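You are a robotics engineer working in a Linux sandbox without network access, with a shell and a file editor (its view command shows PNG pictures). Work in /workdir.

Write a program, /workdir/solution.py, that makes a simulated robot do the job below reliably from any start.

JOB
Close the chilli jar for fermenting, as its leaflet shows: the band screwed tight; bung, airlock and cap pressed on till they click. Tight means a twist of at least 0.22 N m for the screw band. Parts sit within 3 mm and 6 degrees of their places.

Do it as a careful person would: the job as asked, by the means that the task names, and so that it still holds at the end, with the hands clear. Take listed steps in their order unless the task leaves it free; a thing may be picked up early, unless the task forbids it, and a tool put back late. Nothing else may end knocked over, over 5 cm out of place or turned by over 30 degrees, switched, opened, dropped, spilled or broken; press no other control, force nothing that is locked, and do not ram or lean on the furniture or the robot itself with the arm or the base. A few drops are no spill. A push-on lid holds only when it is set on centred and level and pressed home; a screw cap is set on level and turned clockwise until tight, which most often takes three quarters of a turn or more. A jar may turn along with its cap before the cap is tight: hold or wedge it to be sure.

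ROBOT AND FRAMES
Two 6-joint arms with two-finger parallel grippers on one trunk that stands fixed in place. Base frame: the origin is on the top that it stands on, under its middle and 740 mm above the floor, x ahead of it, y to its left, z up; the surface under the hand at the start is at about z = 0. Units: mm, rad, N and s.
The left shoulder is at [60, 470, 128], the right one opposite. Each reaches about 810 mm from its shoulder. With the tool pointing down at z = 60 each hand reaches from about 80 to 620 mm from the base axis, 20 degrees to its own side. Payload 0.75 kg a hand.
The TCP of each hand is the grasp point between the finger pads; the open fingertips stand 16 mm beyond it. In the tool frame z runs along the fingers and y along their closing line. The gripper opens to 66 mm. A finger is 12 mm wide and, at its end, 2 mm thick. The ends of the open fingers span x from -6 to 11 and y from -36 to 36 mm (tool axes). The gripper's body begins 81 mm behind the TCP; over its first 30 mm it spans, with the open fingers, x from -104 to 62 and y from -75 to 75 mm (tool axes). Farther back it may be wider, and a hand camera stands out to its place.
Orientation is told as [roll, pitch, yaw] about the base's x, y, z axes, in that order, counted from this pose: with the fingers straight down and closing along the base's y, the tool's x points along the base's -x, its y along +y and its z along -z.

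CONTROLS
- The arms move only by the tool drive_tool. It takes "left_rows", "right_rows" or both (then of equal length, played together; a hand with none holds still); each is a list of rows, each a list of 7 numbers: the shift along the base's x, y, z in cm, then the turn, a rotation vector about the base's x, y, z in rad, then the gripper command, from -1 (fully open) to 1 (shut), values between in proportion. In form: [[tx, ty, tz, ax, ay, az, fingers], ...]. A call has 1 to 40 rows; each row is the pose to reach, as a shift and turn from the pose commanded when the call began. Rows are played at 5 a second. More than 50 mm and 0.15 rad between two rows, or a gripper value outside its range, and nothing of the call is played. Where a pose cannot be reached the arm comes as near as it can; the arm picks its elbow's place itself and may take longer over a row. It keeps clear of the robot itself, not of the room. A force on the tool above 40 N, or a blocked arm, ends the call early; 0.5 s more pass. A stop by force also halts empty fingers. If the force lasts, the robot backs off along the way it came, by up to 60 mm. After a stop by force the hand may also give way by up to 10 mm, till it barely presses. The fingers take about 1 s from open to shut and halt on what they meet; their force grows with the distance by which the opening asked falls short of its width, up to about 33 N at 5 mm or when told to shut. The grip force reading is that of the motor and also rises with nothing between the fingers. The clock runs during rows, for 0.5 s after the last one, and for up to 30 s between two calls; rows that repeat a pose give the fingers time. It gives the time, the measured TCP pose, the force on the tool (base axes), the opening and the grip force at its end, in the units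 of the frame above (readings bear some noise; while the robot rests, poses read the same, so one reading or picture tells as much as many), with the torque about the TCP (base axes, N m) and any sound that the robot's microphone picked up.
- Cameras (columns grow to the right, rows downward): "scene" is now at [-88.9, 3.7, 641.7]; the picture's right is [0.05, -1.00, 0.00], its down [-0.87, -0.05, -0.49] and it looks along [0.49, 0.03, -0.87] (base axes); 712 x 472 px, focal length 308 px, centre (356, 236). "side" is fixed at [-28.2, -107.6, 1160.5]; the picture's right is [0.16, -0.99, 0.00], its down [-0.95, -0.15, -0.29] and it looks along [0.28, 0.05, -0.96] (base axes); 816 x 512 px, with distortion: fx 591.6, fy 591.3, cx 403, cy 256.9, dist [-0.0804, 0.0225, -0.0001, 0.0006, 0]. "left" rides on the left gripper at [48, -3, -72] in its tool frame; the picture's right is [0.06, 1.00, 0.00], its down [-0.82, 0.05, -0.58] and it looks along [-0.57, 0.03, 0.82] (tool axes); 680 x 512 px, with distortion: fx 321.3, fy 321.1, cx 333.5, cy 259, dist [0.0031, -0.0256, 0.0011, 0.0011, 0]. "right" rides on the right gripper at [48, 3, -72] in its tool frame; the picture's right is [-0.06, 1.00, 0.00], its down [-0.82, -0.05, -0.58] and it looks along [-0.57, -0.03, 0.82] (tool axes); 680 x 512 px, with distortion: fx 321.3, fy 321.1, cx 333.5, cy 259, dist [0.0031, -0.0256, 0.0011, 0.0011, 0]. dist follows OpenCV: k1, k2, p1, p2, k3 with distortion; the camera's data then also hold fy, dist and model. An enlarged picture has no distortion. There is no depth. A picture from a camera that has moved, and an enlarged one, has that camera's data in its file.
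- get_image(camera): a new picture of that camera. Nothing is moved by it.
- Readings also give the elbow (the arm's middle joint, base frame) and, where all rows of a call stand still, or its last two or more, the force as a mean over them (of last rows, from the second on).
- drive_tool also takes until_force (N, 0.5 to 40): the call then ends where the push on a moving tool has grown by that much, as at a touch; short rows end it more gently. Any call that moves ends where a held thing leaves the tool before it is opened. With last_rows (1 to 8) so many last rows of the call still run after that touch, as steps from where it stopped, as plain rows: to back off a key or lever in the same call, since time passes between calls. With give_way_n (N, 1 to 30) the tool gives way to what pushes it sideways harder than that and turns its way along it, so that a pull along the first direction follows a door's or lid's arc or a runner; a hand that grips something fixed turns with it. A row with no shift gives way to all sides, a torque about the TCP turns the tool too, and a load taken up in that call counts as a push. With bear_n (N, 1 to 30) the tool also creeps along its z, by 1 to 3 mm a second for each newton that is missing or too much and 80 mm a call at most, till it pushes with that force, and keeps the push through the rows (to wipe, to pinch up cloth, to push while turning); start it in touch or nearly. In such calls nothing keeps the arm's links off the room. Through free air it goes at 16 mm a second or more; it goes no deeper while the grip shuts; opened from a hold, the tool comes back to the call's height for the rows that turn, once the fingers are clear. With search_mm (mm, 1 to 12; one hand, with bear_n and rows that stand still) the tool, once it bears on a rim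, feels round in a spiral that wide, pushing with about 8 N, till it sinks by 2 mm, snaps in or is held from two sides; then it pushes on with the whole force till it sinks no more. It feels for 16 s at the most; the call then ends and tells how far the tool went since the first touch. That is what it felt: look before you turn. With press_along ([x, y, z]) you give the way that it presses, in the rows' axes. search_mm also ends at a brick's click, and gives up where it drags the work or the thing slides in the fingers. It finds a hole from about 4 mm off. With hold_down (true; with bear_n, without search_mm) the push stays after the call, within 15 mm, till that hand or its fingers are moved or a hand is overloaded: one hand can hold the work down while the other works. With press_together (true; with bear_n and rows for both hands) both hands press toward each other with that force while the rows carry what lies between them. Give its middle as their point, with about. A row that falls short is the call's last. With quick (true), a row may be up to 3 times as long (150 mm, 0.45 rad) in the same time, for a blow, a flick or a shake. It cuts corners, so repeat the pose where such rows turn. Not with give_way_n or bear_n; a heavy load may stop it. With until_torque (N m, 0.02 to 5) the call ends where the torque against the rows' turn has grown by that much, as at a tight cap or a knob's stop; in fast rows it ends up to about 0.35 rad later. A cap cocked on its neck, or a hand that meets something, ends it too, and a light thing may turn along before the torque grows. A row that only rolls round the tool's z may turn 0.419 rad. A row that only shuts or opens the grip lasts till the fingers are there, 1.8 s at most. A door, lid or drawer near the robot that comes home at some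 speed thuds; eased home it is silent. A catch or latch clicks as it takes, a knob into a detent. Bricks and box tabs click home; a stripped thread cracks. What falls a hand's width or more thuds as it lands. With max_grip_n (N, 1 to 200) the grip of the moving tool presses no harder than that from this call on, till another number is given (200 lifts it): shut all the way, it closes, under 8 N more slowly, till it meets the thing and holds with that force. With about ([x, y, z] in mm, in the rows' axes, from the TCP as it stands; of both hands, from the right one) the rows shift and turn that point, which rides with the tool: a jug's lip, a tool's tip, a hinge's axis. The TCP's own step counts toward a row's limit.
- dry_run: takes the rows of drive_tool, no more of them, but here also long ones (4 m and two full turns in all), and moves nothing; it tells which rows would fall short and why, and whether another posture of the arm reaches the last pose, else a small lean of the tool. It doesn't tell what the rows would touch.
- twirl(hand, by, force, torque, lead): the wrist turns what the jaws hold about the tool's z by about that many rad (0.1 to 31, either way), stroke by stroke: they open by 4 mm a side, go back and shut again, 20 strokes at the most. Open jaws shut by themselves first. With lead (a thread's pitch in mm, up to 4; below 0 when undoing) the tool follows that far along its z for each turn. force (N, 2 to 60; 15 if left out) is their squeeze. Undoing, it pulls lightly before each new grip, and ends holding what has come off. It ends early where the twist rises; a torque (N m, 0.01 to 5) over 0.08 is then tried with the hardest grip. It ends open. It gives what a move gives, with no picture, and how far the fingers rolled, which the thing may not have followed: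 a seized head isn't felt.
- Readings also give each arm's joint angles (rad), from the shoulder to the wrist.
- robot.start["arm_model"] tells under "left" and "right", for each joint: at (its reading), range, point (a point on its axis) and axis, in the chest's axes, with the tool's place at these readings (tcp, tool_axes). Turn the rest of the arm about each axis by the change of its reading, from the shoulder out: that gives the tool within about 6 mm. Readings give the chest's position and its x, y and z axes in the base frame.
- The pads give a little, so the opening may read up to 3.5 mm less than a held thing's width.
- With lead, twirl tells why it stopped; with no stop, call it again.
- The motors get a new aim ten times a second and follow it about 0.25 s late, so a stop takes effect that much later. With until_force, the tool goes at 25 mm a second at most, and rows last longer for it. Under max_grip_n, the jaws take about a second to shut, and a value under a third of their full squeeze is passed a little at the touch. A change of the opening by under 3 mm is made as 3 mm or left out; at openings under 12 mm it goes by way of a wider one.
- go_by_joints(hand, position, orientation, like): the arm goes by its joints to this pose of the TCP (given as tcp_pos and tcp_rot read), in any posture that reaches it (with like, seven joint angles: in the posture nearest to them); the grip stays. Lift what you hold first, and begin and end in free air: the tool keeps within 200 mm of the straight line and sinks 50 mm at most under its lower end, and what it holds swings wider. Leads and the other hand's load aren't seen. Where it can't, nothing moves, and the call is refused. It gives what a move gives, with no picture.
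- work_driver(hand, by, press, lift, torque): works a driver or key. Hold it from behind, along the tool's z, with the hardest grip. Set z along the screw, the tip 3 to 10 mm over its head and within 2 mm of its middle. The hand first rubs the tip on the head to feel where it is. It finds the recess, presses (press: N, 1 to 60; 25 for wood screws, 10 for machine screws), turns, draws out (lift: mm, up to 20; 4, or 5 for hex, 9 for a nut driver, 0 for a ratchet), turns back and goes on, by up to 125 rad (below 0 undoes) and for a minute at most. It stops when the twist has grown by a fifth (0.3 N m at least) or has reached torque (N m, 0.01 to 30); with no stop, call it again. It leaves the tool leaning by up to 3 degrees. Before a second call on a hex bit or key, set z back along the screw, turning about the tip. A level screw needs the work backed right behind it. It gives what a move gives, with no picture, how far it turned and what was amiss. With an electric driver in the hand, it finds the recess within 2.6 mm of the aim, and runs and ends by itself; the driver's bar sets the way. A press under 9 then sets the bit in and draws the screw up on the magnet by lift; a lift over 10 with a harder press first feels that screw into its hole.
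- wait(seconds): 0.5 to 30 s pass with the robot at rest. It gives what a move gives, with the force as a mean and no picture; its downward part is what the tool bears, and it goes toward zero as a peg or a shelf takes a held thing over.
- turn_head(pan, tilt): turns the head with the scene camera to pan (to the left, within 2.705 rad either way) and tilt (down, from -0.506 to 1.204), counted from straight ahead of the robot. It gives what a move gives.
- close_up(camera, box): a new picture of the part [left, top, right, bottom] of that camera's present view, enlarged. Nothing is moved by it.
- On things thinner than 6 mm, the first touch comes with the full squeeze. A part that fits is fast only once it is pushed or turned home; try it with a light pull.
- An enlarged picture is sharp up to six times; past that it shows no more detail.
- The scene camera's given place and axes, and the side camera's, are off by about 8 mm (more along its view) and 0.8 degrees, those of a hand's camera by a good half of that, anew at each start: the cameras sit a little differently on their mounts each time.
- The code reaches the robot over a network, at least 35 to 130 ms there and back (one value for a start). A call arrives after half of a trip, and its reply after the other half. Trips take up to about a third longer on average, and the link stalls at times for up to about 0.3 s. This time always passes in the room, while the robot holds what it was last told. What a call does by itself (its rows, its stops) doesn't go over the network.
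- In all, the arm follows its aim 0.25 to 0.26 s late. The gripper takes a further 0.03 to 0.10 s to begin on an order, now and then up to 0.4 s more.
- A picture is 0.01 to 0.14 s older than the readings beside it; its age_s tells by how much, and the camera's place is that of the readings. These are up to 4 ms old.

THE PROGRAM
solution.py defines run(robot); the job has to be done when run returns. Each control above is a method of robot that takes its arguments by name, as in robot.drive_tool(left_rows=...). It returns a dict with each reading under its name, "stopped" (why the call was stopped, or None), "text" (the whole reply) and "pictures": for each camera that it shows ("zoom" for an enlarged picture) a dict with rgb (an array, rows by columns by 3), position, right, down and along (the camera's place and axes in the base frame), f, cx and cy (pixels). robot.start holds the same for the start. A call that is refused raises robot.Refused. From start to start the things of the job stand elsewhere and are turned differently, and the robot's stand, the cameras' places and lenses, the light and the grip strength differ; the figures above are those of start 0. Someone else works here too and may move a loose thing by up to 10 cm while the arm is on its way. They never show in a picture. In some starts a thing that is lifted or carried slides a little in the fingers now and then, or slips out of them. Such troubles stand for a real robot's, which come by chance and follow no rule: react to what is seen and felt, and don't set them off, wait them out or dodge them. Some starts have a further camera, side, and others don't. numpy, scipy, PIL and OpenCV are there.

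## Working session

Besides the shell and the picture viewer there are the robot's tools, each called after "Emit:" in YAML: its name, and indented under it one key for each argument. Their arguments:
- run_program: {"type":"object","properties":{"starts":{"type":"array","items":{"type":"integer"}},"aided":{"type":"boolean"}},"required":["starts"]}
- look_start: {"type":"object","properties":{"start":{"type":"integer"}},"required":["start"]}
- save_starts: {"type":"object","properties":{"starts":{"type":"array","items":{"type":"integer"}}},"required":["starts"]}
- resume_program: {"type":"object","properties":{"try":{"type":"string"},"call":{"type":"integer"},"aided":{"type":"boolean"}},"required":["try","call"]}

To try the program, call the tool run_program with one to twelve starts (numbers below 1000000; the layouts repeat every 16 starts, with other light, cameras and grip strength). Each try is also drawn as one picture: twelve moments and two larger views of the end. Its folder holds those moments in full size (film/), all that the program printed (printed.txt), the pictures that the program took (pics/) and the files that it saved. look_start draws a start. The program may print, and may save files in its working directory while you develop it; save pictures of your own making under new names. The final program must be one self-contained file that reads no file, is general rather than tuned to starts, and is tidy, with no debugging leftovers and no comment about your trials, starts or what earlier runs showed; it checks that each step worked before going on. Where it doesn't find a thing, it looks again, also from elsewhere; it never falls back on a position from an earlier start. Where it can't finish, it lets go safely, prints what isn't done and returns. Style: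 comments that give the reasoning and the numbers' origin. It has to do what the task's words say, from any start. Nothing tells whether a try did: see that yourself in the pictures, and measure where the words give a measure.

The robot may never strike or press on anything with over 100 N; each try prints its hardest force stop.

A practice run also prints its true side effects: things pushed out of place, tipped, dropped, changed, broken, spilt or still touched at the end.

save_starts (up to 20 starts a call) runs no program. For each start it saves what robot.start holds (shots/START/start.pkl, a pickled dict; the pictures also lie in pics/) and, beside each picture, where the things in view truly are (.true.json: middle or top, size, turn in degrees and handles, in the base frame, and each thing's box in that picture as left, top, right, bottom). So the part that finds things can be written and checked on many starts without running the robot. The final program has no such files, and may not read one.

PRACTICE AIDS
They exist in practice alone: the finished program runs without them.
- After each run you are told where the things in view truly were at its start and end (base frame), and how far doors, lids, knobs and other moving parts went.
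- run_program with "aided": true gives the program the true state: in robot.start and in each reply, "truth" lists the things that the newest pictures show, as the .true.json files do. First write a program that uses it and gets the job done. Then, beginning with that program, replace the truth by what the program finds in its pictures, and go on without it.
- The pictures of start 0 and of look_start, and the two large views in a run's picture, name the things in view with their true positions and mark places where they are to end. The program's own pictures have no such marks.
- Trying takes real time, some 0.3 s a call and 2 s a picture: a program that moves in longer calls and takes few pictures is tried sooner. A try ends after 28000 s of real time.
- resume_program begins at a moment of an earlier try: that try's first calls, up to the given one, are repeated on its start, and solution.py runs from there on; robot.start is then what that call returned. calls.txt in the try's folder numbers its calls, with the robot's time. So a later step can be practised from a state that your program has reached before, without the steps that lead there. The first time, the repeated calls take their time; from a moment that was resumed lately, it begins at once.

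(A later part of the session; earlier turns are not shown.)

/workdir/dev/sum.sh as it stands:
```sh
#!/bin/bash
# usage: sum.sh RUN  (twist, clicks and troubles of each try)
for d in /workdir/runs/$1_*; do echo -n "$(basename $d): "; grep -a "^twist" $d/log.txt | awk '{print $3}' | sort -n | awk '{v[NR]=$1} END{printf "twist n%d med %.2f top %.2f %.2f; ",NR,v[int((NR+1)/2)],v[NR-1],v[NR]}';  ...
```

Emit:
run_program:
  starts: [100,105,106,107,108,109,110,111,112,113,114,115]

```text
start 100: the program ran to its end; ended at 791 s after 506 calls; force stops 0; side effects: none; picture: runs/050_start100/film.png
truly, at the start (base frame, mm): chilli jar middle [148.0, 17.0, 53.0], turned -108.0 degrees; stoneware weight middle [295.0, 137.0, 11.0], turned 50.0 degrees; rubber seal middle [176.0, 263.0, 18.0], turned 58.0 degrees; lid insert middle [405.0, 222.0, 9.0], turned 106.0 degrees; airlock float middle [278.0, 201.0, 18.0], turned -147.0 degrees; screw band middle [330.0, 337.0, 10.0], turned -142.0 degrees; rubber bung middle [176.0, 95.0, 9.0], turned -81.0 degrees; airlock middle [275.0, -110.0, 16.0], turned 75.0 degrees; airlock cap middle [242.0, 30.0, 7.0], turned -127.0 degrees; oak stave middle [377.0, -425.0, 49.0], turned 180.0 degrees; oak stave middle [377.0, -387.0, 49.0], turned 180.0 degrees; oak stave middle [423.0, -425.0, 49.0], turned 180.0 degrees; oak stave middle [377.0, -349.0, 49.0], turned 180.0 degrees; oak stave middle [423.0, -387.0, 49.0], turned 180.0 degrees; top hoop middle [255.0, -470.0, 7.0], turned 90.0 degrees; oak stave middle [423.0, -349.0, 49.0], turned 180.0 degrees
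truly, at the end (base frame, mm): chilli jar middle [153.0, 17.0, 53.0], turned -142.0 degrees; stoneware weight middle [153.0, 16.0, 91.0], turned 16.0 degrees; rubber seal middle [153.0, 18.0, 106.0], turned 28.0 degrees; lid insert middle [153.0, 18.0, 112.0], turned 86.0 degrees; airlock float middle [152.0, 17.0, 156.0], turned -177.0 degrees; screw band middle [153.0, 17.0, 105.0], turned 166.0 degrees; rubber bung middle [153.0, 18.0, 122.0], turned -104.0 degrees; airlock middle [153.0, 18.0, 148.0], turned -25.0 degrees; airlock cap middle [153.0, 18.0, 179.0], turned -98.0 degrees; oak stave middle [377.0, -425.0, 49.0], turned 180.0 degrees; oak stave middle [377.0, -387.0, 49.0], turned 180.0 degrees; oak stave middle [423.0, -425.0, 49.0], turned 180.0 degrees; oak stave middle [377.0, -349.0, 49.0], turned 180.0 degrees; oak stave middle [423.0, -387.0, 49.0], turned 180.0 degrees; top hoop middle [255.0, -470.0, 7.0], turned 90.0 degrees; oak stave middle [423.0, -349.0, 49.0], turned 180.0 degrees
{'the fingers have not closed on the seal': 1, 'the band is not where it was': 1}

start 105: the program ran to its end; ended at 869 s after 534 calls; force stops 0; side effects: none; picture: runs/050_start105/film.png
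truly, at the start (base frame, mm): chilli jar middle [298.0, 150.0, 53.0], turned -77.0 degrees; stoneware weight middle [214.0, 81.0, 11.0], turned -171.0 degrees; rubber seal middle [336.0, 375.0, 18.0], turned 71.0 degrees; lid insert middle [181.0, 213.0, 9.0], turned 26.0 degrees; airlock float middle [218.0, -13.0, 18.0], turned 24.0 degrees; screw band middle [413.0, 235.0, 10.0], turned 99.0 degrees; rubber bung middle [407.0, -128.0, 9.0], turned -158.0 degrees; airlock middle [299.0, 262.0, 16.0], turned 55.0 degrees; airlock cap middle [176.0, -86.0, 7.0], turned 173.0 degrees; airlock holder middle [370.0, -15.0, 13.0], turned -90.0 degrees; seal rest middle [336.0, 375.0, 8.0], turned 71.0 degrees; fermenting jar leaflet middle [636.0, 281.0, 133.0], turned -76.0 degrees; coffee tower leaflet middle [586.0, -200.0, 133.0], turned 90.0 degrees; oak stave middle [377.0, -349.0, 49.0], turned -180.0 degrees; oak stave middle [423.0, -349.0, 49.0], turned -180.0 degrees; oak stave middle [377.0, -387.0, 49.0], turned -180.0 degrees
truly, at the end (base frame, mm): chilli jar middle [347.0, 123.0, 53.0], turned -95.0 degrees; stoneware weight middle [347.0, 124.0, 91.0], turned -157.0 degrees; rubber seal middle [347.0, 123.0, 106.0], turned -20.0 degrees; lid insert middle [347.0, 123.0, 112.0], turned -35.0 degrees; airlock float middle [347.0, 124.0, 156.0], turned 9.0 degrees; screw band middle [347.0, 123.0, 105.0], turned -66.0 degrees; rubber bung middle [347.0, 123.0, 122.0], turned -91.0 degrees; airlock middle [347.0, 123.0, 148.0], turned -149.0 degrees; airlock cap middle [347.0, 123.0, 179.0], turned -142.0 degrees; oak stave middle [377.0, -425.0, 49.0], turned -180.0 degrees; oak stave middle [377.0, -387.0, 49.0], turned -180.0 degrees; oak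 stave middle [423.0, -425.0, 49.0], turned -180.0 degrees; oak stave middle [377.0, -349.0, 49.0], turned -180.0 degrees; oak stave middle [423.0, -387.0, 49.0], turned -180.0 degrees; top hoop middle [255.0, -470.0, 7.0], turned 90.0 degrees; oak stave middle [423.0, -349.0, 49.0], turned -180.0 degrees
{'the jar is not where it was': 1}

start 106: the program ran to its end; ended at 771 s after 482 calls; force stops 0; side effects: none; picture: runs/050_start106/film.png
truly, at the start (base frame, mm): chilli jar middle [350.0, 147.0, 53.0], turned 70.0 degrees; stoneware weight middle [265.0, 463.0, 11.0], turned 72.0 degrees; rubber seal middle [209.0, 383.0, 18.0], turned 87.0 degrees; lid insert middle [376.0, 298.0, 9.0], turned -54.0 degrees; airlock float middle [185.0, -26.0, 18.0], turned 42.0 degrees; screw band middle [468.0, 321.0, 10.0], turned -156.0 degrees; rubber bung middle [443.0, 58.0, 9.0], turned 140.0 degrees; airlock middle [267.0, 187.0, 16.0], turned -169.0 degrees; airlock cap middle [246.0, 26.0, 7.0], turned 0.0 degrees; oak stave middle [377.0, -425.0, 49.0], turned 180.0 degrees; oak stave middle [377.0, -387.0, 49.0], turned 180.0 degrees; oak stave middle [423.0, -425.0, 49.0], turned 180.0 degrees; oak stave middle [377.0, -349.0, 49.0], turned 180.0 degrees; oak stave middle [423.0, -387.0, 49.0], turned 180.0 degrees; top hoop middle [255.0, -470.0, 7.0], turned 90.0 degrees; oak stave middle [423.0, -349.0, 49.0], turned 180.0 degrees
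truly, at the end (base frame, mm): chilli jar middle [349.0, 145.0, 53.0], turned 62.0 degrees; stoneware weight middle [349.0, 144.0, 91.0], turned -41.0 degrees; rubber seal middle [349.0, 145.0, 106.0], turned 18.0 degrees; lid insert middle [349.0, 144.0, 112.0], turned -108.0 degrees; airlock float middle [350.0, 144.0, 156.0], turned 57.0 degrees; screw band middle [349.0, 145.0, 105.0], turned -94.0 degrees; rubber bung middle [349.0, 144.0, 122.0], turned -149.0 degrees; airlock middle [349.0, 144.0, 148.0], turned 72.0 degrees; airlock cap middle [349.0, 144.0, 179.0], turned 15.0 degrees; oak stave middle [377.0, -425.0, 49.0], turned 180.0 degrees; oak stave middle [377.0, -387.0, 49.0], turned 180.0 degrees; oak stave middle [423.0, -425.0, 49.0], turned 180.0 degrees; oak stave middle [377.0, -349.0, 49.0], turned 180.0 degrees; oak stave middle [423.0, -387.0, 49.0], turned 180.0 degrees; top hoop middle [255.0, -470.0, 7.0], turned 90.0 degrees; oak stave middle [423.0, -349.0, 49.0], turned 180.0 degrees
{}

start 107: the program ran to its end; ended at 965 s after 585 calls; force stops 0; side effects: none; picture: runs/050_start107/film.png
truly, at the start (base frame, mm): chilli jar middle [218.0, 196.0, 53.0], turned -33.0 degrees; stoneware weight middle [409.0, 369.0, 11.0], turned 179.0 degrees; rubber seal middle [240.0, 331.0, 18.0], turned 86.0 degrees; lid insert middle [269.0, -47.0, 9.0], turned -100.0 degrees; airlock float middle [326.0, 196.0, 18.0], turned 116.0 degrees; screw band middle [433.0, 104.0, 10.0], turned -169.0 degrees; rubber bung middle [458.0, 37.0, 9.0], turned -158.0 degrees; airlock middle [194.0, -101.0, 16.0], turned 117.0 degrees; airlock cap middle [331.0, -235.0, 7.0], turned -63.0 degrees; oak stave middle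 [377.0, -475.0, 49.0], turned 180.0 degrees; oak stave middle [377.0, -437.0, 49.0], turned 180.0 degrees; oak stave middle [377.0, -399.0, 49.0], turned 180.0 degrees; oak stave middle [423.0, -475.0, 49.0], turned 180.0 degrees; oak stave middle [423.0, -437.0, 49.0], turned 180.0 degrees; oak stave middle [423.0, -399.0, 49.0], turned 180.0 degrees; wing nut middle [260.0, -405.0, 11.0], turned -180.0 degrees
truly, at the end (base frame, mm): chilli jar middle [216.0, 195.0, 53.0], turned -50.0 degrees; stoneware weight middle [215.0, 195.0, 91.0], turned -168.0 degrees; rubber seal middle [215.0, 195.0, 106.0], turned 40.0 degrees; lid insert middle [215.0, 195.0, 112.0], turned -54.0 degrees; airlock float middle [215.0, 195.0, 156.0], turned 104.0 degrees; screw band middle [216.0, 195.0, 105.0], turned 179.0 degrees; rubber bung middle [215.0, 195.0, 122.0], turned 27.0 degrees; airlock middle [215.0, 195.0, 148.0], turned -71.0 degrees; airlock cap middle [215.0, 195.0, 179.0], turned -94.0 degrees; oak stave middle [377.0, -475.0, 49.0], turned 180.0 degrees; oak stave middle [377.0, -437.0, 49.0], turned 180.0 degrees; oak stave middle [377.0, -399.0, 49.0], turned 180.0 degrees; oak stave middle [423.0, -475.0, 49.0], turned 180.0 degrees; oak stave middle [423.0, -437.0, 49.0], turned 180.0 degrees; oak stave middle [423.0, -399.0, 49.0], turned 180.0 degrees; wing nut middle [260.0, -405.0, 11.0], turned -180.0 degrees
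{'the insert is not in its seat': 1, 'the bung is not where it was': 1}

start 108: the program ran to its end; ended at 702 s after 480 calls; force stops 0; side effects: none; picture: runs/050_start108/film.png
truly, at the start (base frame, mm): chilli jar middle [197.0, 215.0, 53.0], turned -112.0 degrees; stoneware weight middle [415.0, 395.0, 11.0], turned 55.0 degrees; rubber seal middle [202.0, 383.0, 18.0], turned 80.0 degrees; lid insert middle [311.0, 129.0, 9.0], turned -51.0 degrees; airlock float middle [420.0, 85.0, 18.0], turned 27.0 degrees; screw band middle [305.0, 413.0, 10.0], turned 116.0 degrees; rubber bung middle [437.0, 241.0, 9.0], turned -78.0 degrees; airlock middle [182.0, 80.0, 16.0], turned -144.0 degrees; airlock cap middle [229.0, -147.0, 7.0], turned 158.0 degrees; oak stave middle [377.0, -425.0, 49.0], turned 180.0 degrees; oak stave middle [377.0, -387.0, 49.0], turned 180.0 degrees; oak stave middle [423.0, -425.0, 49.0], turned 180.0 degrees; oak stave middle [377.0, -349.0, 49.0], turned 180.0 degrees; oak stave middle [423.0, -387.0, 49.0], turned 180.0 degrees; top hoop middle [255.0, -470.0, 7.0], turned 90.0 degrees; oak stave middle [423.0, -349.0, 49.0], turned 180.0 degrees
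truly, at the end (base frame, mm): chilli jar middle [199.0, 216.0, 53.0], turned -125.0 degrees; stoneware weight middle [198.0, 217.0, 91.0], turned 72.0 degrees; rubber seal middle [199.0, 216.0, 106.0], turned 26.0 degrees; lid insert middle [199.0, 216.0, 112.0], turned -50.0 degrees; airlock float middle [198.0, 216.0, 156.0], turned 87.0 degrees; screw band middle [199.0, 216.0, 105.0], turned 41.0 degrees; rubber bung middle [199.0, 216.0, 122.0], turned -15.0 degrees; airlock middle [199.0, 216.0, 148.0], turned -171.0 degrees; airlock cap middle [199.0, 216.0, 179.0], turned -170.0 degrees; oak stave middle [377.0, -425.0, 49.0], turned 180.0 degrees; oak stave middle [377.0, -387.0, 49.0], turned 180.0 degrees; oak stave middle [423.0, -425.0, 49.0], turned 180.0 degrees; oak stave middle [377.0, -349.0, 49.0], turned 180.0 degrees; oak stave middle [423.0, -387.0, 49.0], turned 180.0 degrees; top hoop middle [255.0, -470.0, 7.0], turned 90.0 degrees; oak stave middle [423.0, -349.0, 49.0], turned 180.0 degrees
{'the seal has left the fingers': 1}

start 109: the program ran to its end; ended at 872 s after 530 calls; force stops 0; side effects: none; picture: runs/050_start109/film.png
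truly, at the start (base frame, mm): chilli jar middle [71.0, 123.0, 53.0], turned -108.0 degrees; stoneware weight middle [358.0, 136.0, 11.0], turned 137.0 degrees; rubber seal middle [261.0, 343.0, 18.0], turned 106.0 degrees; lid insert middle [341.0, 240.0, 9.0], turned -24.0 degrees; airlock float middle [228.0, -112.0, 18.0], turned -99.0 degrees; screw band middle [140.0, 230.0, 10.0], turned -100.0 degrees; rubber bung middle [250.0, 209.0, 9.0], turned 41.0 degrees; airlock middle [196.0, 110.0, 16.0], turned 111.0 degrees; airlock cap middle [275.0, 11.0, 7.0], turned -51.0 degrees; seal rest middle [261.0, 343.0, 8.0], turned 106.0 degrees; oak stave middle [377.0, -425.0, 49.0], turned 180.0 degrees; oak stave middle [377.0, -387.0, 49.0], turned 180.0 degrees; oak stave middle [423.0, -425.0, 49.0], turned 180.0 degrees; oak stave middle [377.0, -349.0, 49.0], turned 180.0 degrees; oak stave middle [423.0, -387.0, 49.0], turned 180.0 degrees; top hoop middle [255.0, -470.0, 7.0], turned 90.0 degrees
truly, at the end (base frame, mm): chilli jar middle [83.0, 124.0, 53.0], turned -142.0 degrees; stoneware weight middle [83.0, 123.0, 91.0], turned 104.0 degrees; rubber seal middle [83.0, 124.0, 106.0], turned 56.0 degrees; lid insert middle [84.0, 124.0, 112.0], turned -69.0 degrees; airlock float middle [85.0, 124.0, 156.0], turned -53.0 degrees; screw band middle [83.0, 124.0, 105.0], turned 72.0 degrees; rubber bung middle [84.0, 124.0, 122.0], turned 24.0 degrees; airlock middle [84.0, 124.0, 148.0], turned -46.0 degrees; airlock cap middle [84.0, 124.0, 179.0], turned -82.0 degrees; oak stave middle [377.0, -425.0, 49.0], turned 180.0 degrees; oak stave middle [377.0, -387.0, 49.0], turned 180.0 degrees; oak stave middle [423.0, -425.0, 49.0], turned 180.0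 degrees; oak stave middle [377.0, -349.0, 49.0], turned 180.0 degrees; oak stave middle [423.0, -387.0, 49.0], turned 180.0 degrees; top hoop middle [255.0, -470.0, 7.0], turned 90.0 degrees; oak stave middle [423.0, -349.0, 49.0], turned 180.0 degrees
{'the band has met the rim': 2, 'the float is not where it was': 1}

start 110: the program ran to its end; ended at 617 s after 435 calls; force stops 0; side effects: none; picture: runs/050_start110/film.png
truly, at the start (base frame, mm): chilli jar middle [177.0, 111.0, 53.0], turned 52.0 degrees; stoneware weight middle [249.0, 228.0, 11.0], turned 142.0 degrees; rubber seal middle [339.0, 400.0, 18.0], turned 80.0 degrees; lid insert middle [280.0, 62.0, 9.0], turned -156.0 degrees; airlock float middle [122.0, 25.0, 18.0], turned 111.0 degrees; screw band middle [336.0, 212.0, 10.0], turned 120.0 degrees; rubber bung middle [374.0, 241.0, 9.0], turned -87.0 degrees; airlock middle [452.0, 278.0, 16.0], turned 131.0 degrees; airlock cap middle [182.0, -176.0, 7.0], turned -148.0 degrees; seal rest middle [339.0, 400.0, 8.0], turned 80.0 degrees; oak stave middle [377.0, -425.0, 49.0], turned 180.0 degrees; oak stave middle [377.0, -387.0, 49.0], turned 180.0 degrees; oak stave middle [423.0, -425.0, 49.0], turned 180.0 degrees; oak stave middle [377.0, -349.0, 49.0], turned 180.0 degrees; oak stave middle [423.0, -387.0, 49.0], turned 180.0 degrees; top hoop middle [255.0, -470.0, 7.0], turned 90.0 degrees
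truly, at the end (base frame, mm): chilli jar middle [177.0, 111.0, 53.0], turned 52.0 degrees; stoneware weight middle [178.0, 112.0, 91.0], turned 97.0 degrees; rubber seal middle [349.0, 236.0, 21.0], turned 35.0 degrees; lid insert middle [280.0, 62.0, 9.0], turned -156.0 degrees; airlock float middle [122.0, 25.0, 18.0], turned 111.0 degrees; screw band middle [336.0, 212.0, 10.0], turned 120.0 degrees; rubber bung middle [374.0, 241.0, 9.0], turned -88.0 degrees; airlock middle [452.0, 278.0, 16.0], turned 131.0 degrees; airlock cap middle [182.0, -176.0, 7.0], turned -148.0 degrees; oak stave middle [377.0, -425.0, 49.0], turned 180.0 degrees; oak stave middle [377.0, -387.0, 49.0], turned 180.0 degrees; oak stave middle [423.0, -425.0, 49.0], turned 180.0 degrees; oak stave middle [377.0, -349.0, 49.0], turned 180.0 degrees; oak stave middle [423.0, -387.0, 49.0], turned 180.0 degrees; top hoop middle [255.0, -470.0, 7.0], turned 90.0 degrees; seal rest middle [338.0, 401.0, 8.0], turned 81.0 degrees
Not done: seal, insert, band, bung, airlock, float, cap (the seal is not where it was).
{'the seal has left the fingers': 1, 'the seal is not where it was': 11}

start 111: the program ran to its end; ended at 435 s after 267 calls; force stops 13, the hardest at 55 N; side effects: fj weight is still touched; picture: runs/050_start111/film.png
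truly, at the start (base frame, mm): chilli jar middle [216.0, 168.0, 53.0], turned 100.0 degrees; stoneware weight middle [243.0, -101.0, 11.0], turned 16.0 degrees; rubber seal middle [123.0, 306.0, 18.0], turned 99.0 degrees; lid insert middle [391.0, 140.0, 9.0], turned 98.0 degrees; airlock float middle [142.0, 149.0, 18.0], turned 111.0 degrees; screw band middle [332.0, 398.0, 10.0], turned -26.0 degrees; rubber bung middle [345.0, -148.0, 22.0], turned -9.0 degrees; airlock middle [457.0, -52.0, 16.0], turned -65.0 degrees; airlock cap middle [339.0, -163.0, 7.0], turned -47.0 degrees; oak stave middle [377.0, -425.0, 49.0], turned 180.0 degrees; oak stave middle [377.0, -387.0, 49.0], turned 180.0 degrees; oak stave middle [423.0, -425.0, 49.0], turned 180.0 degrees; oak stave middle [377.0, -349.0, 49.0], turned 180.0 degrees; oak stave middle [423.0, -387.0, 49.0], turned 180.0 degrees; top hoop middle [255.0, -470.0, 7.0], turned 90.0 degrees; oak stave middle [423.0, -349.0, 49.0], turned 180.0 degrees
truly, at the end (base frame, mm): chilli jar middle [236.0, 107.0, 53.0], turned 98.0 degrees; stoneware weight middle [319.0, -14.0, 53.0], turned 134.0 degrees; rubber seal middle [123.0, 306.0, 18.0], turned 99.0 degrees; lid insert middle [391.0, 140.0, 9.0], turned 98.0 degrees; airlock float middle [142.0, 149.0, 18.0], turned 111.0 degrees; screw band middle [332.0, 398.0, 10.0], turned -26.0 degrees; rubber bung middle [345.0, -148.0, 22.0], turned -9.0 degrees; airlock middle [457.0, -52.0, 16.0], turned -65.0 degrees; airlock cap middle [339.0, -163.0, 7.0], turned -47.0 degrees; airlock holder middle [370.0, -15.0, 13.0], turned -90.0 degrees; coffee tower leaflet middle [586.0, -200.0, 133.0], turned 90.0 degrees; oak stave middle [377.0, -349.0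, 49.0], turned 180.0 degrees; oak stave middle [423.0, -349.0, 49.0], turned 180.0 degrees; wing nut middle [260.0, -355.0, 11.0], turned -180.0 degrees; oak stave middle [377.0, -387.0, 49.0], turned 180.0 degrees; seal rest middle [123.0, 306.0, 8.0], turned 99.0 degrees
Not done: weight, seal, insert, band, bung, airlock, float, cap (the right arm was stopped: stopped in row 3 (right hand): the force on the tool passed its limit at 40 N (the readings are from after the stop); the commanded pose is now the measured one).
{'the right arm was stopped: stopped in row 2 (right hand): the force on the tool passed its limit at 40 N (the readings are from after the stop); the commanded pose is now the measured one': 2, 'the weight is not where it was': 1, 'the right arm was stopped: stopped in row 2 (right hand): the force on the tool passed its limit at 55 N (the readings are from after the stop); the commanded pose is now the measured one': 1, 'the right arm was stopped: stopped in row 2 (right hand): the force on the tool passed its limit at 45 N (the readings are from after the stop); the commanded pose is now the measured one': 2, 'the right arm does not get to its pose': 1, 'the jar is not where it was': 1, 'the right arm was stopped: stopped in row 2 (right hand): the force on the tool passed its limit at 44 N (the readings are from after the stop); the commanded pose is now the measured one': 3, 'the right arm was stopped: stopped in row 2 (right hand): the force on the tool passed its limit at 41 N (the readings are from after the stop); the commanded pose is now the measured one': 1, 'the right arm was stopped: stopped in row 3 (right hand): the force on the tool passed its limit at 40 N (the readings are from after the stop); the commanded pose is now the measured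 one': 2, 'the right arm was stopped: stopped in row 3 (right hand): the force on the tool passed its limit at 42 N (the readings are from after the stop); the commanded pose is now the measured one': 1, 'the right arm was stopped: stopped in row 3 (right hand): the force on the tool passed its limit at 44 N (the readings are from after the stop); the commanded pose is now the measured one': 1}

start 112: the program ran to its end; ended at 887 s after 475 calls; force stops 0; side effects: none; picture: runs/050_start112/film.png
truly, at the start (base frame, mm): chilli jar middle [244.0, 145.0, 53.0], turned 110.0 degrees; stoneware weight middle [338.0, 231.0, 11.0], turned -140.0 degrees; rubber seal middle [140.0, 297.0, 18.0], turned 55.0 degrees; lid insert middle [382.0, 151.0, 9.0], turned -54.0 degrees; airlock float middle [292.0, -2.0, 18.0], turned -159.0 degrees; screw band middle [383.0, 362.0, 10.0], turned -52.0 degrees; rubber bung middle [447.0, -39.0, 9.0], turned 165.0 degrees; airlock middle [201.0, -90.0, 16.0], turned -40.0 degrees; airlock cap middle [203.0, 41.0, 7.0], turned -119.0 degrees; fermenting jar leaflet middle [614.0, 255.0, 133.0], turned -89.0 degrees; oak stave middle [377.0, -425.0, 49.0], turned 180.0 degrees; oak stave middle [377.0, -387.0, 49.0], turned 180.0 degrees; oak stave middle [423.0, -425.0, 49.0], turned 180.0 degrees; oak stave middle [377.0, -349.0, 49.0], turned 180.0 degrees; oak stave middle [423.0, -387.0, 49.0], turned 180.0 degrees; top hoop middle [255.0, -470.0, 7.0], turned 90.0 degrees
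truly, at the end (base frame, mm): chilli jar middle [241.0, 147.0, 53.0], turned 97.0 degrees; stoneware weight middle [240.0, 147.0, 91.0], turned 117.0 degrees; rubber seal middle [241.0, 147.0, 106.0], turned 7.0 degrees; lid insert middle [241.0, 147.0, 112.0], turned -144.0 degrees; airlock float middle [292.0, -2.0, 18.0], turned -159.0 degrees; screw band middle [241.0, 147.0, 105.0], turned -135.0 degrees; rubber bung middle [447.0, -39.0, 9.0], turned 165.0 degrees; airlock middle [201.0, -90.0, 16.0], turned -40.0 degrees; airlock cap middle [203.0, 41.0, 7.0], turned -119.0 degrees; oak stave middle [377.0, -425.0, 49.0], turned 180.0 degrees; oak stave middle [377.0, -387.0, 49.0], turned 180.0 degrees; oak stave middle [423.0, -425.0, 49.0], turned 180.0 degrees; oak stave middle [377.0, -349.0, 49.0], turned 180.0 degrees; oak stave middle [423.0, -387.0, 49.0], turned 180.0 degrees; top hoop middle [255.0, -470.0, 7.0], turned 90.0 degrees; oak stave middle [423.0, -349.0, 49.0], turned 180.0 degrees
Not done: bung, airlock, float, cap (the bung is not where it was).
{'the weight is not in its seat': 1, 'the bung is not where it was': 10, 'neither hand can bring the bung nearer to its seat': 1, 'the fingers have not closed on the bung': 1}

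start 113: the program ran to its end; ended at 951 s after 570 calls; force stops 0; side effects: none; picture: runs/050_start113/film.png
truly, at the start (base frame, mm): chilli jar middle [191.0, 40.0, 53.0], turned 118.0 degrees; stoneware weight middle [412.0, 370.0, 11.0], turned -41.0 degrees; rubber seal middle [282.0, 394.0, 18.0], turned 78.0 degrees; lid insert middle [314.0, 305.0, 9.0], turned -84.0 degrees; airlock float middle [217.0, 194.0, 18.0], turned -146.0 degrees; screw band middle [302.0, 211.0, 10.0], turned -152.0 degrees; rubber bung middle [261.0, 273.0, 9.0], turned -40.0 degrees; airlock middle [450.0, -103.0, 16.0], turned -16.0 degrees; airlock cap middle [104.0, -121.0, 7.0], turned 39.0 degrees; oak stave middle [377.0, -425.0, 49.0], turned 180.0 degrees; seal rest middle [282.0, 394.0, 8.0], turned 78.0 degrees; oak stave middle [377.0, -387.0, 49.0], turned 180.0 degrees; oak stave middle [423.0, -425.0, 49.0], turned 180.0 degrees; oak stave middle [377.0, -349.0, 49.0], turned 180.0 degrees; oak stave middle [423.0, -387.0, 49.0], turned 180.0 degrees; top hoop middle [255.0, -470.0, 7.0], turned 90.0 degrees
truly, at the end (base frame, mm): chilli jar middle [189.0, 42.0, 53.0], turned 111.0 degrees; stoneware weight middle [191.0, 42.0, 91.0], turned -32.0 degrees; rubber seal middle [189.0, 42.0, 106.0], turned 3.0 degrees; lid insert middle [189.0, 42.0, 112.0], turned -153.0 degrees; airlock float middle [189.0, 43.0, 156.0], turned 151.0 degrees; screw band middle [189.0, 42.0, 105.0], turned 135.0 degrees; rubber bung middle [189.0, 42.0, 122.0], turned 15.0 degrees; airlock middle [189.0, 42.0, 148.0], turned -51.0 degrees; airlock cap middle [189.0, 42.0, 179.0], turned 53.0 degrees; oak stave middle [377.0, -425.0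, 49.0], turned 180.0 degrees; oak stave middle [377.0, -387.0, 49.0], turned 180.0 degrees; oak stave middle [423.0, -425.0, 49.0], turned 180.0 degrees; oak stave middle [377.0, -349.0, 49.0], turned 180.0 degrees; oak stave middle [423.0, -387.0, 49.0], turned 180.0 degrees; top hoop middle [255.0, -470.0, 7.0], turned 90.0 degrees; oak stave middle [423.0, -349.0, 49.0], turned 180.0 degrees
{'the band has met the rim': 1, 'the bung lies the other way round': 1}

start 114: the program ran to its end; ended at 710 s after 459 calls; force stops 0; side effects: none; picture: runs/050_start114/film.png
truly, at the start (base frame, mm): chilli jar middle [246.0, 176.0, 53.0], turned -141.0 degrees; stoneware weight middle [362.0, 274.0, 11.0], turned 36.0 degrees; rubber seal middle [210.0, 343.0, 18.0], turned 98.0 degrees; lid insert middle [455.0, 103.0, 9.0], turned 126.0 degrees; airlock float middle [269.0, 91.0, 18.0], turned 94.0 degrees; screw band middle [339.0, 375.0, 10.0], turned -92.0 degrees; rubber bung middle [219.0, -53.0, 9.0], turned -27.0 degrees; airlock middle [201.0, 244.0, 16.0], turned 12.0 degrees; airlock cap middle [283.0, -137.0, 7.0], turned -107.0 degrees; fermenting jar leaflet middle [609.0, 278.0, 133.0], turned -88.0 degrees; oak stave middle [377.0, -425.0, 49.0], turned 180.0 degrees; seal rest middle [210.0, 343.0, 8.0], turned 98.0 degrees; oak stave middle [377.0, -387.0, 49.0], turned 180.0 degrees; oak stave middle [423.0, -425.0, 49.0], turned 180.0 degrees; oak stave middle [377.0, -349.0, 49.0], turned 180.0 degrees; oak stave middle [423.0, -387.0, 49.0], turned 180.0 degrees
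truly, at the end (base frame, mm): chilli jar middle [242.0, 178.0, 53.0], turned -147.0 degrees; stoneware weight middle [243.0, 177.0, 91.0], turned 15.0 degrees; rubber seal middle [242.0, 178.0, 106.0], turned 59.0 degrees; lid insert middle [242.0, 177.0, 112.0], turned -123.0 degrees; airlock float middle [241.0, 178.0, 156.0], turned 74.0 degrees; screw band middle [242.0, 178.0, 105.0], turned -162.0 degrees; rubber bung middle [242.0, 177.0, 122.0], turned -15.0 degrees; airlock middle [242.0, 177.0, 148.0], turned 60.0 degrees; airlock cap middle [242.0, 177.0, 180.0], turned 178.0 degrees; oak stave middle [377.0, -425.0, 49.0], turned 180.0 degrees; oak stave middle [377.0, -387.0, 49.0], turned 180.0 degrees; oak stave middle [423.0, -425.0, 49.0], turned 180.0 degrees; oak stave middle [377.0, -349.0, 49.0], turned 180.0 degrees; oak stave middle [423.0, -387.0, 49.0], turned 180.0 degrees; top hoop middle [255.0, -470.0, 7.0], turned 90.0 degrees; oak stave middle [423.0, -349.0, 49.0], turned 180.0 degrees
{}

start 115: the program ran to its end; ended at 862 s after 551 calls; force stops 0; side effects: none; picture: runs/050_start115/film.png
truly, at the start (base frame, mm): chilli jar middle [139.0, 13.0, 53.0], turned -37.0 degrees; stoneware weight middle [346.0, 130.0, 11.0], turned 85.0 degrees; rubber seal middle [263.0, 368.0, 18.0], turned 75.0 degrees; lid insert middle [80.0, 149.0, 9.0], turned 92.0 degrees; airlock float middle [215.0, 270.0, 18.0], turned -121.0 degrees; screw band middle [327.0, 228.0, 10.0], turned -92.0 degrees; rubber bung middle [284.0, 205.0, 9.0], turned 38.0 degrees; airlock middle [203.0, -61.0, 16.0], turned 124.0 degrees; airlock cap middle [461.0, 216.0, 7.0], turned -3.0 degrees; seal rest middle [263.0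, 368.0, 8.0], turned 75.0 degrees; oak stave middle [377.0, -425.0, 49.0], turned 180.0 degrees; oak stave middle [377.0, -387.0, 49.0], turned 180.0 degrees; oak stave middle [423.0, -425.0, 49.0], turned 180.0 degrees; oak stave middle [377.0, -349.0, 49.0], turned 180.0 degrees; oak stave middle [423.0, -387.0, 49.0], turned 180.0 degrees; top hoop middle [255.0, -470.0, 7.0], turned 90.0 degrees
truly, at the end (base frame, mm): chilli jar middle [131.0, 21.0, 53.0], turned -51.0 degrees; stoneware weight middle [131.0, 20.0, 91.0], turned 40.0 degrees; rubber seal middle [131.0, 21.0, 106.0], turned 31.0 degrees; lid insert middle [131.0, 21.0, 112.0], turned -41.0 degrees; airlock float middle [130.0, 21.0, 156.0], turned -179.0 degrees; screw band middle [131.0, 21.0, 105.0], turned 126.0 degrees; rubber bung middle [131.0, 21.0, 122.0], turned -22.0 degrees; airlock middle [131.0, 21.0, 148.0], turned -28.0 degrees; airlock cap middle [131.0, 21.0, 179.0], turned 73.0 degrees; oak stave middle [377.0, -425.0, 49.0], turned 180.0 degrees; oak stave middle [377.0, -387.0, 49.0], turned 180.0 degrees; oak stave middle [423.0, -425.0, 49.0], turned 180.0 degrees; oak stave middle [377.0, -349.0, 49.0], turned 180.0 degrees; oak stave middle [423.0, -387.0, 49.0], turned 180.0 degrees; top hoop middle [255.0, -470.0, 7.0], turned 90.0 degrees; oak stave middle [423.0, -349.0, 49.0], turned 180.0 degrees
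{'the weight is not in its seat': 1}
```

```bash
cd /workdir; dev/sum.sh 050; cat dev/lg.sh; grep -a -n "^STEP\|TROUBLE" runs/050_start112/log.txt | cut -c1-200 | tail -50
```

```text
050_start100: twist n19 med 0.15 top 0.40 0.47; bung x1 18N -1.1; cap x1 8N -1.2; airlock x1 18N -1.3; 
050_start105: twist n17 med 0.14 top 0.37 0.43; bung x1 20N -1.5; cap x1 6N -1.0; airlock x1 14N -1.2; 
050_start106: twist n19 med 0.21 top 0.34 0.59; bung x1 20N -1.2; cap x1 8N -0.9; airlock x1 16N -1.2; 
050_start107: twist n17 med 0.17 top 0.43 0.45; bung x1 18N -1.5; cap x1 8N -1.2; airlock x1 12N -1.2; 
050_start108: twist n17 med 0.08 top 0.32 0.36; bung x1 18N -1.2; cap x1 6N -0.3; airlock x1 14N -1.5; 
050_start109: twist n18 med 0.08 top 0.34 0.42; bung x1 18N -0.9; cap x1 8N -0.8; airlock x1 18N -1.1; 
050_start110: twist n0 med 0.00 top 0.00 0.00;  1 heard=thud 
050_start111: twist n0 med 0.00 top 0.00 0.00; 
050_start112: twist n17 med 0.16 top 0.33 0.61; 
050_start113: twist n16 med 0.12 top 0.27 0.47; bung x1 22N -1.2; cap x1 10N -1.1; airlock x1 14N -1.4; 
050_start114: twist n16 med 0.14 top 0.31 0.48; bung x1 20N -1.3; cap x1 ; airlock x1 12N -1.2; 
050_start115: twist n17 med 0.18 top 0.32 0.48; bung x1 18N -1.1; cap x1 8N -1.2; airlock x1 14N -1.5; 
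#!/bin/bash
# usage: lg.sh RUN_startS  (summary lines of the log, with call numbers)
f=$(ls -d /workdir/runs/$1*|head -1)/log.txt
awk '/^  #/{n=$1} /^  v/{n=$1} !/^  v|^  #|CHECKPOINT/{print n,$0}' $f | sed -E 's/([0-9]\.[0-9]{2})[0-9]+/\1/g; s/ +/ /g; s/ cpu [0-9]+//' | cut -c1-150
1368:STEP weight t 116.8 cpu 43
1403:STEP weight t 147.1 cpu 44
1463:STEP weight t 194.6 cpu 45
1472:TROUBLE the weight is not in its seat
1475:STEP weight t 199.2 cpu 46
1492:STEP weight t 217.9 cpu 46
1503:STEP seal t 220.8 cpu 46
1532:STEP seal t 242.3 cpu 48
1584:STEP seal t 277.8 cpu 49
1595:STEP insert t 280.7 cpu 49
1624:STEP insert t 303.7 cpu 50
1670:STEP insert t 330.6 cpu 51
1681:STEP band t 333.4 cpu 52
1711:STEP band t 356.8 cpu 53
1770:STEP band t 419.2 cpu 55
1832:STEP band t 484.4 cpu 55
1844:STEP bung t 489.4 cpu 56
1860:TROUBLE the bung is not where it was
1863:STEP bung t 507.7 cpu 63
2006:TROUBLE neither hand can bring the bung nearer to its seat
2009:STEP bung t 524.2 cpu 68
2153:TROUBLE the bung is not where it was
2156:STEP bung t 555.6 cpu 80
2306:TROUBLE the bung is not where it was
2309:STEP bung t 590.6 cpu 92
2463:TROUBLE the bung is not where it was
2466:STEP bung t 630.8 cpu 105
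2622:TROUBLE the bung is not where it was
2625:STEP bung t 667.6 cpu 119
2771:TROUBLE the bung is not where it was
2774:STEP bung t 705.0 cpu 132
2942:TROUBLE the fingers have not closed on the bung
2947:STEP bung t 753.6 cpu 144
2960:TROUBLE the bung is not where it was
2963:STEP bung t 775.8 cpu 151
3117:TROUBLE the bung is not where it was
3120:STEP bung t 813.1 cpu 162
3271:TROUBLE the bung is not where it was
3274:STEP bung t 842.4 cpu 174
3426:TROUBLE the bung is not where it was
```

```bash
cd /workdir; grep -a -n "^STEP\|TROUBLE" runs/050_start111/log.txt | cut -c1-140 | head -24; echo; grep -a -n "^STEP\|TROUBLE" runs/050_start110/log.txt | cut -c1-140 | head -24; sed -n 80,140p dev/hooks.py
```

```text
831:STEP weight t 93.0 cpu 26
867:TROUBLE the right arm was stopped: stopped in row 2 (right hand): the force on the tool passed its limit at 40 N (the readings are from 
870:STEP weight t 126.3 cpu 30
893:TROUBLE the weight is not where it was
896:STEP weight t 139.3 cpu 35
942:TROUBLE the right arm was stopped: stopped in row 2 (right hand): the force on the tool passed its limit at 55 N (the readings are from 
945:STEP weight t 168.8 cpu 39
964:TROUBLE the right arm was stopped: stopped in row 2 (right hand): the force on the tool passed its limit at 45 N (the readings are from 
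967:STEP weight t 189.5 cpu 43
991:TROUBLE the right arm was stopped: stopped in row 2 (right hand): the force on the tool passed its limit at 40 N (the readings are from 
994:STEP weight t 214.2 cpu 47
1013:TROUBLE the right arm was stopped: stopped in row 2 (right hand): the force on the tool passed its limit at 45 N (the readings are from
1016:STEP weight t 237.3 cpu 50
1039:TROUBLE the right arm does not get to its pose
1042:STEP weight t 259.7 cpu 53
1068:STEP weight t 283.7 cpu 56
1081:TROUBLE the jar is not where it was
1098:STEP weight t 304.1 cpu 59
1115:TROUBLE the right arm was stopped: stopped in row 2 (right hand): the force on the tool passed its limit at 44 N (the readings are from
1118:STEP weight t 318.5 cpu 61
1135:TROUBLE the right arm was stopped: stopped in row 2 (right hand): the force on the tool passed its limit at 44 N (the readings are from
1138:STEP weight t 330.7 cpu 63
1163:TROUBLE the right arm was stopped: stopped in row 2 (right hand): the force on the tool passed its limit at 41 N (the readings are from
1166:STEP weight t 356.5 cpu 65

811:STEP weight t 97.9 cpu 25
844:STEP weight t 124.5 cpu 26
892:STEP weight t 151.0 cpu 27
902:STEP seal t 154.0 cpu 28
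924:STEP seal t 176.1 cpu 28
927:TROUBLE the seal has left the fingers
931:STEP seal t 182.2 cpu 28
1065:TROUBLE the seal is not where it was
1068:STEP seal t 250.6 cpu 33
1178:TROUBLE the seal is not where it was
1181:STEP seal t 284.6 cpu 37
1289:TROUBLE the seal is not where it was
1292:STEP seal t 319.5 cpu 41
1399:TROUBLE the seal is not where it was
1402:STEP seal t 357.0 cpu 46
1511:TROUBLE the seal is not where it was
1514:STEP seal t 395.2 cpu 51
1618:TROUBLE the seal is not where it was
1621:STEP seal t 427.4 cpu 55
1729:TROUBLE the seal is not where it was
1732:STEP seal t 463.1 cpu 60
1842:TROUBLE the seal is not where it was
1845:STEP seal t 499.0 cpu 65
1954:TROUBLE the seal is not where it was
def _wrap(cls,name,before=None,after=None):
    f=getattr(cls,name)
    def g(self,*a,**k):
        if before:before(self,*a,**k)
        r=f(self,*a,**k)
        if after:after(self,r,*a,**k)
        return r
    setattr(cls,name,g)
def _step(job,th):
    JOB[0]=job;save('%03d'%SPY[0].n,job);log('STEP',th.name,'t',SPY[0].t,'cpu',round(time.process_time()))
_wrap(Job,'next_step',_step)
_wrap(Job,'look_round',None,lambda j,r:state(j))
_wrap(Job,'pick',lambda j,t,g:log('PICK',t.name,g.arm.side,'cost',round(g.cost,1),'lean',round(np.degrees(angle(g.hold[:3,2],-Z))),'at',t.pose[:3,3].round(),t.pose[:3,2].round(2),'q',j.survey.joints(g.arm.side,g.tool)))
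_wrap(Job,'set_on',lambda j,a,T:log('SETON',a.held.name,'q',j.survey.joints(a.side,T)))
_wrap(Job,'put_down',lambda j,a,T,R:log('PUTDOWN',a.held.name,R[:3,3].round(),R[:3,2].round(2)))
_wrap(Job,'find',lambda j,t:log('FIND',t.name,t.former),lambda j,r,t:log('FOUND',t.name,t.pose[:3,3].round(),t.pose[:3,2].round(2),t.level))
_wrap(Job,'see_hold',lambda j,a,v:setattr(a,'h0',a.hold),lambda j,r,a,v:log('HOLD',a.held.name,r,'d',(a.hold-a.h0)[:3,3].round(1),'tilt',round(np.degrees(angle(a.hold[:3,2],a.h0[:3,2])),1),'w',a.width))
_wrap(Job,"aim",None,lambda j,r,a,_:log('AIM',r.round(1),'mark',j.bench.jar.pose[:3,3].round(1)))
_wrap(Arm,'lower',None,lambda a,r,T,*b:log('LOWER',(a.tool-T)[:3,3].round(1)))
_lk=likeness
def likeness(view,shape,T):
    r=_lk(view,shape,T);log(f'  v{view.n} {nm_(shape)} like {r:.2f}');return r
_run=run
def run(robot):
    try:
        if RESUME:
            job,more=restore(robot,RESUME)
            try:
                for name in PARTS:
                    if not job.bench.things[name].home:job.persist(job.next_step,job.bench.things[name])
                    if name==UPTO:break
            except Trouble as t:print('not done',name,t)
            for a in job.arms:job.withdraw(a)
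        else:
            SPY[0]=Spy(robot);_run(SPY[0])
    except Exception:traceback.print_exc();log(traceback.format_exc())
    flush();log('END',SPY[0].t,'cpu',round(time.process_time()))
    import collections;print(dict(collections.Counter(l.strip()[8:] for l in open('log.txt') if l.startswith('TROUBLE'))))
_wrap(Arm,'nestle',None,lambda a,r,T,rad:log('NESTLE',rad,(a.tool-T)[:3,3].round(1)))
_play=Arm.play;PLAYS=open('plays.pkl','wb')
def _pl(a,path,push=None,**o):
    d=dict(side=a.side,q0=a.q,l0=a.lead,s0=a.strain,path=np.array(path),push=push,held=a.held and a.held.name,who=traceback.extract_stack(limit=3)[0].name)
    r=_play(a,path,push,**o);d.update(n=SPY[0].n,q1=a.q,l1=a.lead,s1=a.strain,F=a.force,J=a.levers());pickle.dump(d,PLAYS);PLAYS.flush();return r
Arm.play=_pl
```

```bash
cd /workdir; sed -n 818,870p runs/050_start111/log.txt | cut -c1-230
```

```text
  v53 cap like 0.26
  v53 cap sup 0.15 sh 0.89 at [ 332.  -141.4   23.8] ax [-50.3 -27.5  -0.4] d [1.1 0.9 0.9]
  v53 cap like 0.22
    jar (array([216.8, 171.2,  -0.1]), array([0., 0., 1.])) 0.0 True None False
    weight (array([249.5, -94.7,  -0. ]), array([0., 0., 1.])) 0.0 True None False
    seal (array([121.2, 306.4,  16. ]), array([0., 0., 1.])) 16.0 True None False
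    insert (array([390.5, 147.9,  -0. ]), array([0., 0., 1.])) 0.0 True None False
    band (array([326.8, 403.1,  -0. ]), array([0., 0., 1.])) 0.0 True None False
    bung (array([ 318.6, -132.3,    0. ]), array([0., 0., 1.])) 0.0 True None False
    airlock (array([455.6, -52.1,  16. ]), array([-0.47,  0.88,  0.  ])) 0.0 True None False
    float (array([143.4, 150.8,   0. ]), array([0., 0., 1.])) 0.0 True None False
    cap (array([ 331.3, -143. ,   18. ]), array([0., 0., 1.])) 18.045560103663213 True None False
CHECKPOINT 053 call 53
STEP weight t 93.0 cpu 26
PICK weight right cost 1.0 lean 0 at [249. -95.  -0.] [0. 0. 1.] q [-1.05  0.41  1.78 -0.02  0.99 -0.04]
  #54 t99 r n2 [0. 0. 0.]  p [400.6, -152.1, 94.3] F [2.6, 4.6, -0.2] T [-0.1, 0.02, -0.06] w 66.0 0.0
  #55 t104 r n22 [-100.85   40.64   25.85]  p [302.1, -117.4, 117.7] F [-1.8, -2.2, -4.4] T [0.01, -0.11, 0.1] w 66.0 0.1
  #56 t106 r n8 [-32.82   8.12 -10.58]  p [270.2, -108.0, 112.1] F [-2.2, -5.3, -1.6] T [0.01, -0.1, 0.14] w 66.0 0.1
  #57 t108 r n6 [ -9.16  -2.95 -48.25]  p [262.5, -109.6, 70.8] F [1.1, 0.3, 3.5] T [-0.09, -0.01, 0.14] w 66.0 0.1
  v58 cap sup 0.58 sh 0.74 at [ 333.9 -134.    16.5] ax [-0.9 -3.5 57.2] d [ 4.8  0.4 -6. ]
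  v58 weight sup 0.10 sh 1.00 at [238.  -85.4   6.3] ax [ 0.4 -0.1 57.3] d [0.7 1.1 0.9]
  v58 weight like 0.05
  v58 bung sup 0.41 sh 0.19 at [ 320.6 -131.9    2.2] ax [-0.   0.2 57.3] d [ 2.5 -0.5  1.1]
  v58 insert sup 0.13 sh 1.00 at [389.8 126.6  -7.3] ax [-0.4  0.7 57.3] d [-0.9 -1.7 -1.1]
  v58 insert like 0.02
  v58 band sup 0.09 sh 0.83 at [303.1 396.1 -10.8] ax [-0.7 -0.2 57.3] d [-3.3 -0.1 -2.2]
  v58 band like 0.02
  v58 weight sup 0.43 sh 1.00 at [227.2 -80.8  17.6] ax [-0.7 -3.4 57.2] d [-1.4 -3.2 10.2]
  v58 weight like 0.67
  #59 t110 r n4 [-12.18  24.67 -29.05]  p [247.7, -88.9, 35.9] F [-3.6, -7.1, 0.9] T [-0.1, -0.03, 0.08] w 66.0 0.1
  #60 t111 r n2 [ 2.01 -4.36  7.25]  p [247.2, -90.8, 36.1] F [2.2, 3.2, -2.5] T [0.03, -0.11, -0.07] w 66.0 0.2
  #61 t112 r n2 [-1.51  2.12  1.09]  p [249.2, -89.6, 38.2] F [4.2, 5.7, -3.1] T [0.0, 0.11, 0.07] w 66.0 0.1
  v62 weight sup 0.04 sh 1.00 at [237.  -88.5   7.8] ax [-0.1  0.7 57.3] d [-0.1 -2.   2.2]
  v62 weight like 0.03
  v62 weight sup 0.55 sh 0.93 at [227.1 -80.7  17.4] ax [-0.7 -3.2 57.2] d [-5.9  1.5 10.9]
  v62 weight like 0.69
  #63 t113 r n2 [0. 0. 0.]  p [249.7, -88.1, 39.0] F [5.6, 8.1, -2.5] T [-0.02, 0.07, 0.03] w 31.9 0.1
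  #64 t114 r n2 [ 0.84 -5.29 -2.51]  p [247.6, -92.4, 37.2] F [2.2, 6.1, -2.4] T [0.06, -0.06, -0.05] w 31.9 0.0
  #65 t115 r n2 [ 0.69  2.17 -4.72]  p [248.6, -93.5, 37.1] F [-3.6, -7.3, 0.7] T [0.1, 0.03, -0.03] w 31.9 0.1
  #66 t116 r n2 [-2.43  2.43 -1.29]  p [247.5, -91.0, 36.3] F [-2.8, -5.6, 1.1] T [-0.1, -0.02, 0.02] w 31.9 0.0
  #67 t117 r n2 [ 0.6  -6.3   2.81]  p [247.3, -93.5, 34.3] F [3.3, 7.2, -2.2] T [-0.09, -0.06, -0.12] w 31.9 0.0
  #68 t118 r n2 [1.91 4.28 5.51]  p [248.3, -93.9, 36.9] F [-0.3, -1.5, -4.2] T [0.1, 0.02, 0.08] w 31.9 0.0
  #69 t119 r n2 [ -6.18  -3.   -22.98]  p [247.9, -91.8, 27.3] F [0.3, 0.8, 3.7] T [-0.09, 0.0, -0.09] w 31.9 0.1
  #70 t120 r n2 [-0.28 -2.91 -2.22]  p [247.0, -93.3, 26.9] F [-1.0, -2.3, 4.4] T [0.12, 0.04, -0.17] w 31.9 0.0
  #71 t121 r n2 [ 3.86 -1.02 -6.24]  p [246.9, -93.1, 26.6] F [-3.1, -5.0, 15.2] T [-0.23, 0.26, 0.06] w 32.1 0.1
  #72 t122 r n2 [ 0.48 -0.61 -5.91]  p [247.2, -92.1, 26.5] F [-2.0, -2.0, 24.2] T [-0.36, 0.48, 0.15] w 31.9 0.5
  #73 t123 r n2 [ 0.18 -1.61 -5.83]  p [247.6, -91.5, 26.4] F [-3.8, -5.9, 30.6] T [-0.34, 0.57, 0.16] w 32.2 1.2
  #74 t124 r n2 [-0.24 -2.23 -5.74]  p [247.8, -91.0, 26.4] F [-4.3, -8.8, 33.6] T [-0.25, 0.62, 0.24] w 32.2 0.5
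  #75 t125 r n2 [-0.57 -2.98 -5.72]  p [248.0, -90.7, 26.9] F [-1.5, -3.4, 3.6] T [0.03, -0.02, -0.01] w 32.1 0.6 stops so far: 1, the hardest at 40 N stopped in row 2 (right hand): the force on the tool passed its limit at 40 N (
TROUBLE the right arm was stopped: stopped in row 2 (right hand): the force on the tool passed its limit at 40 N (the readings are from after the stop); the commanded pose is now the measured one
  #76 t126 r n4 [ 3.08  6.25 50.59]  p [250.7, -86.2, 67.3] F [1.0, -0.4, -4.1] T [0.1, 0.03, 0.1] w 31.9 0.0 stops so far: 1, the hardest at 40 N stops so far=1, the hardest at 40 N
CHECKPOINT 076 call 76
STEP weight t 126.3 cpu 30
```

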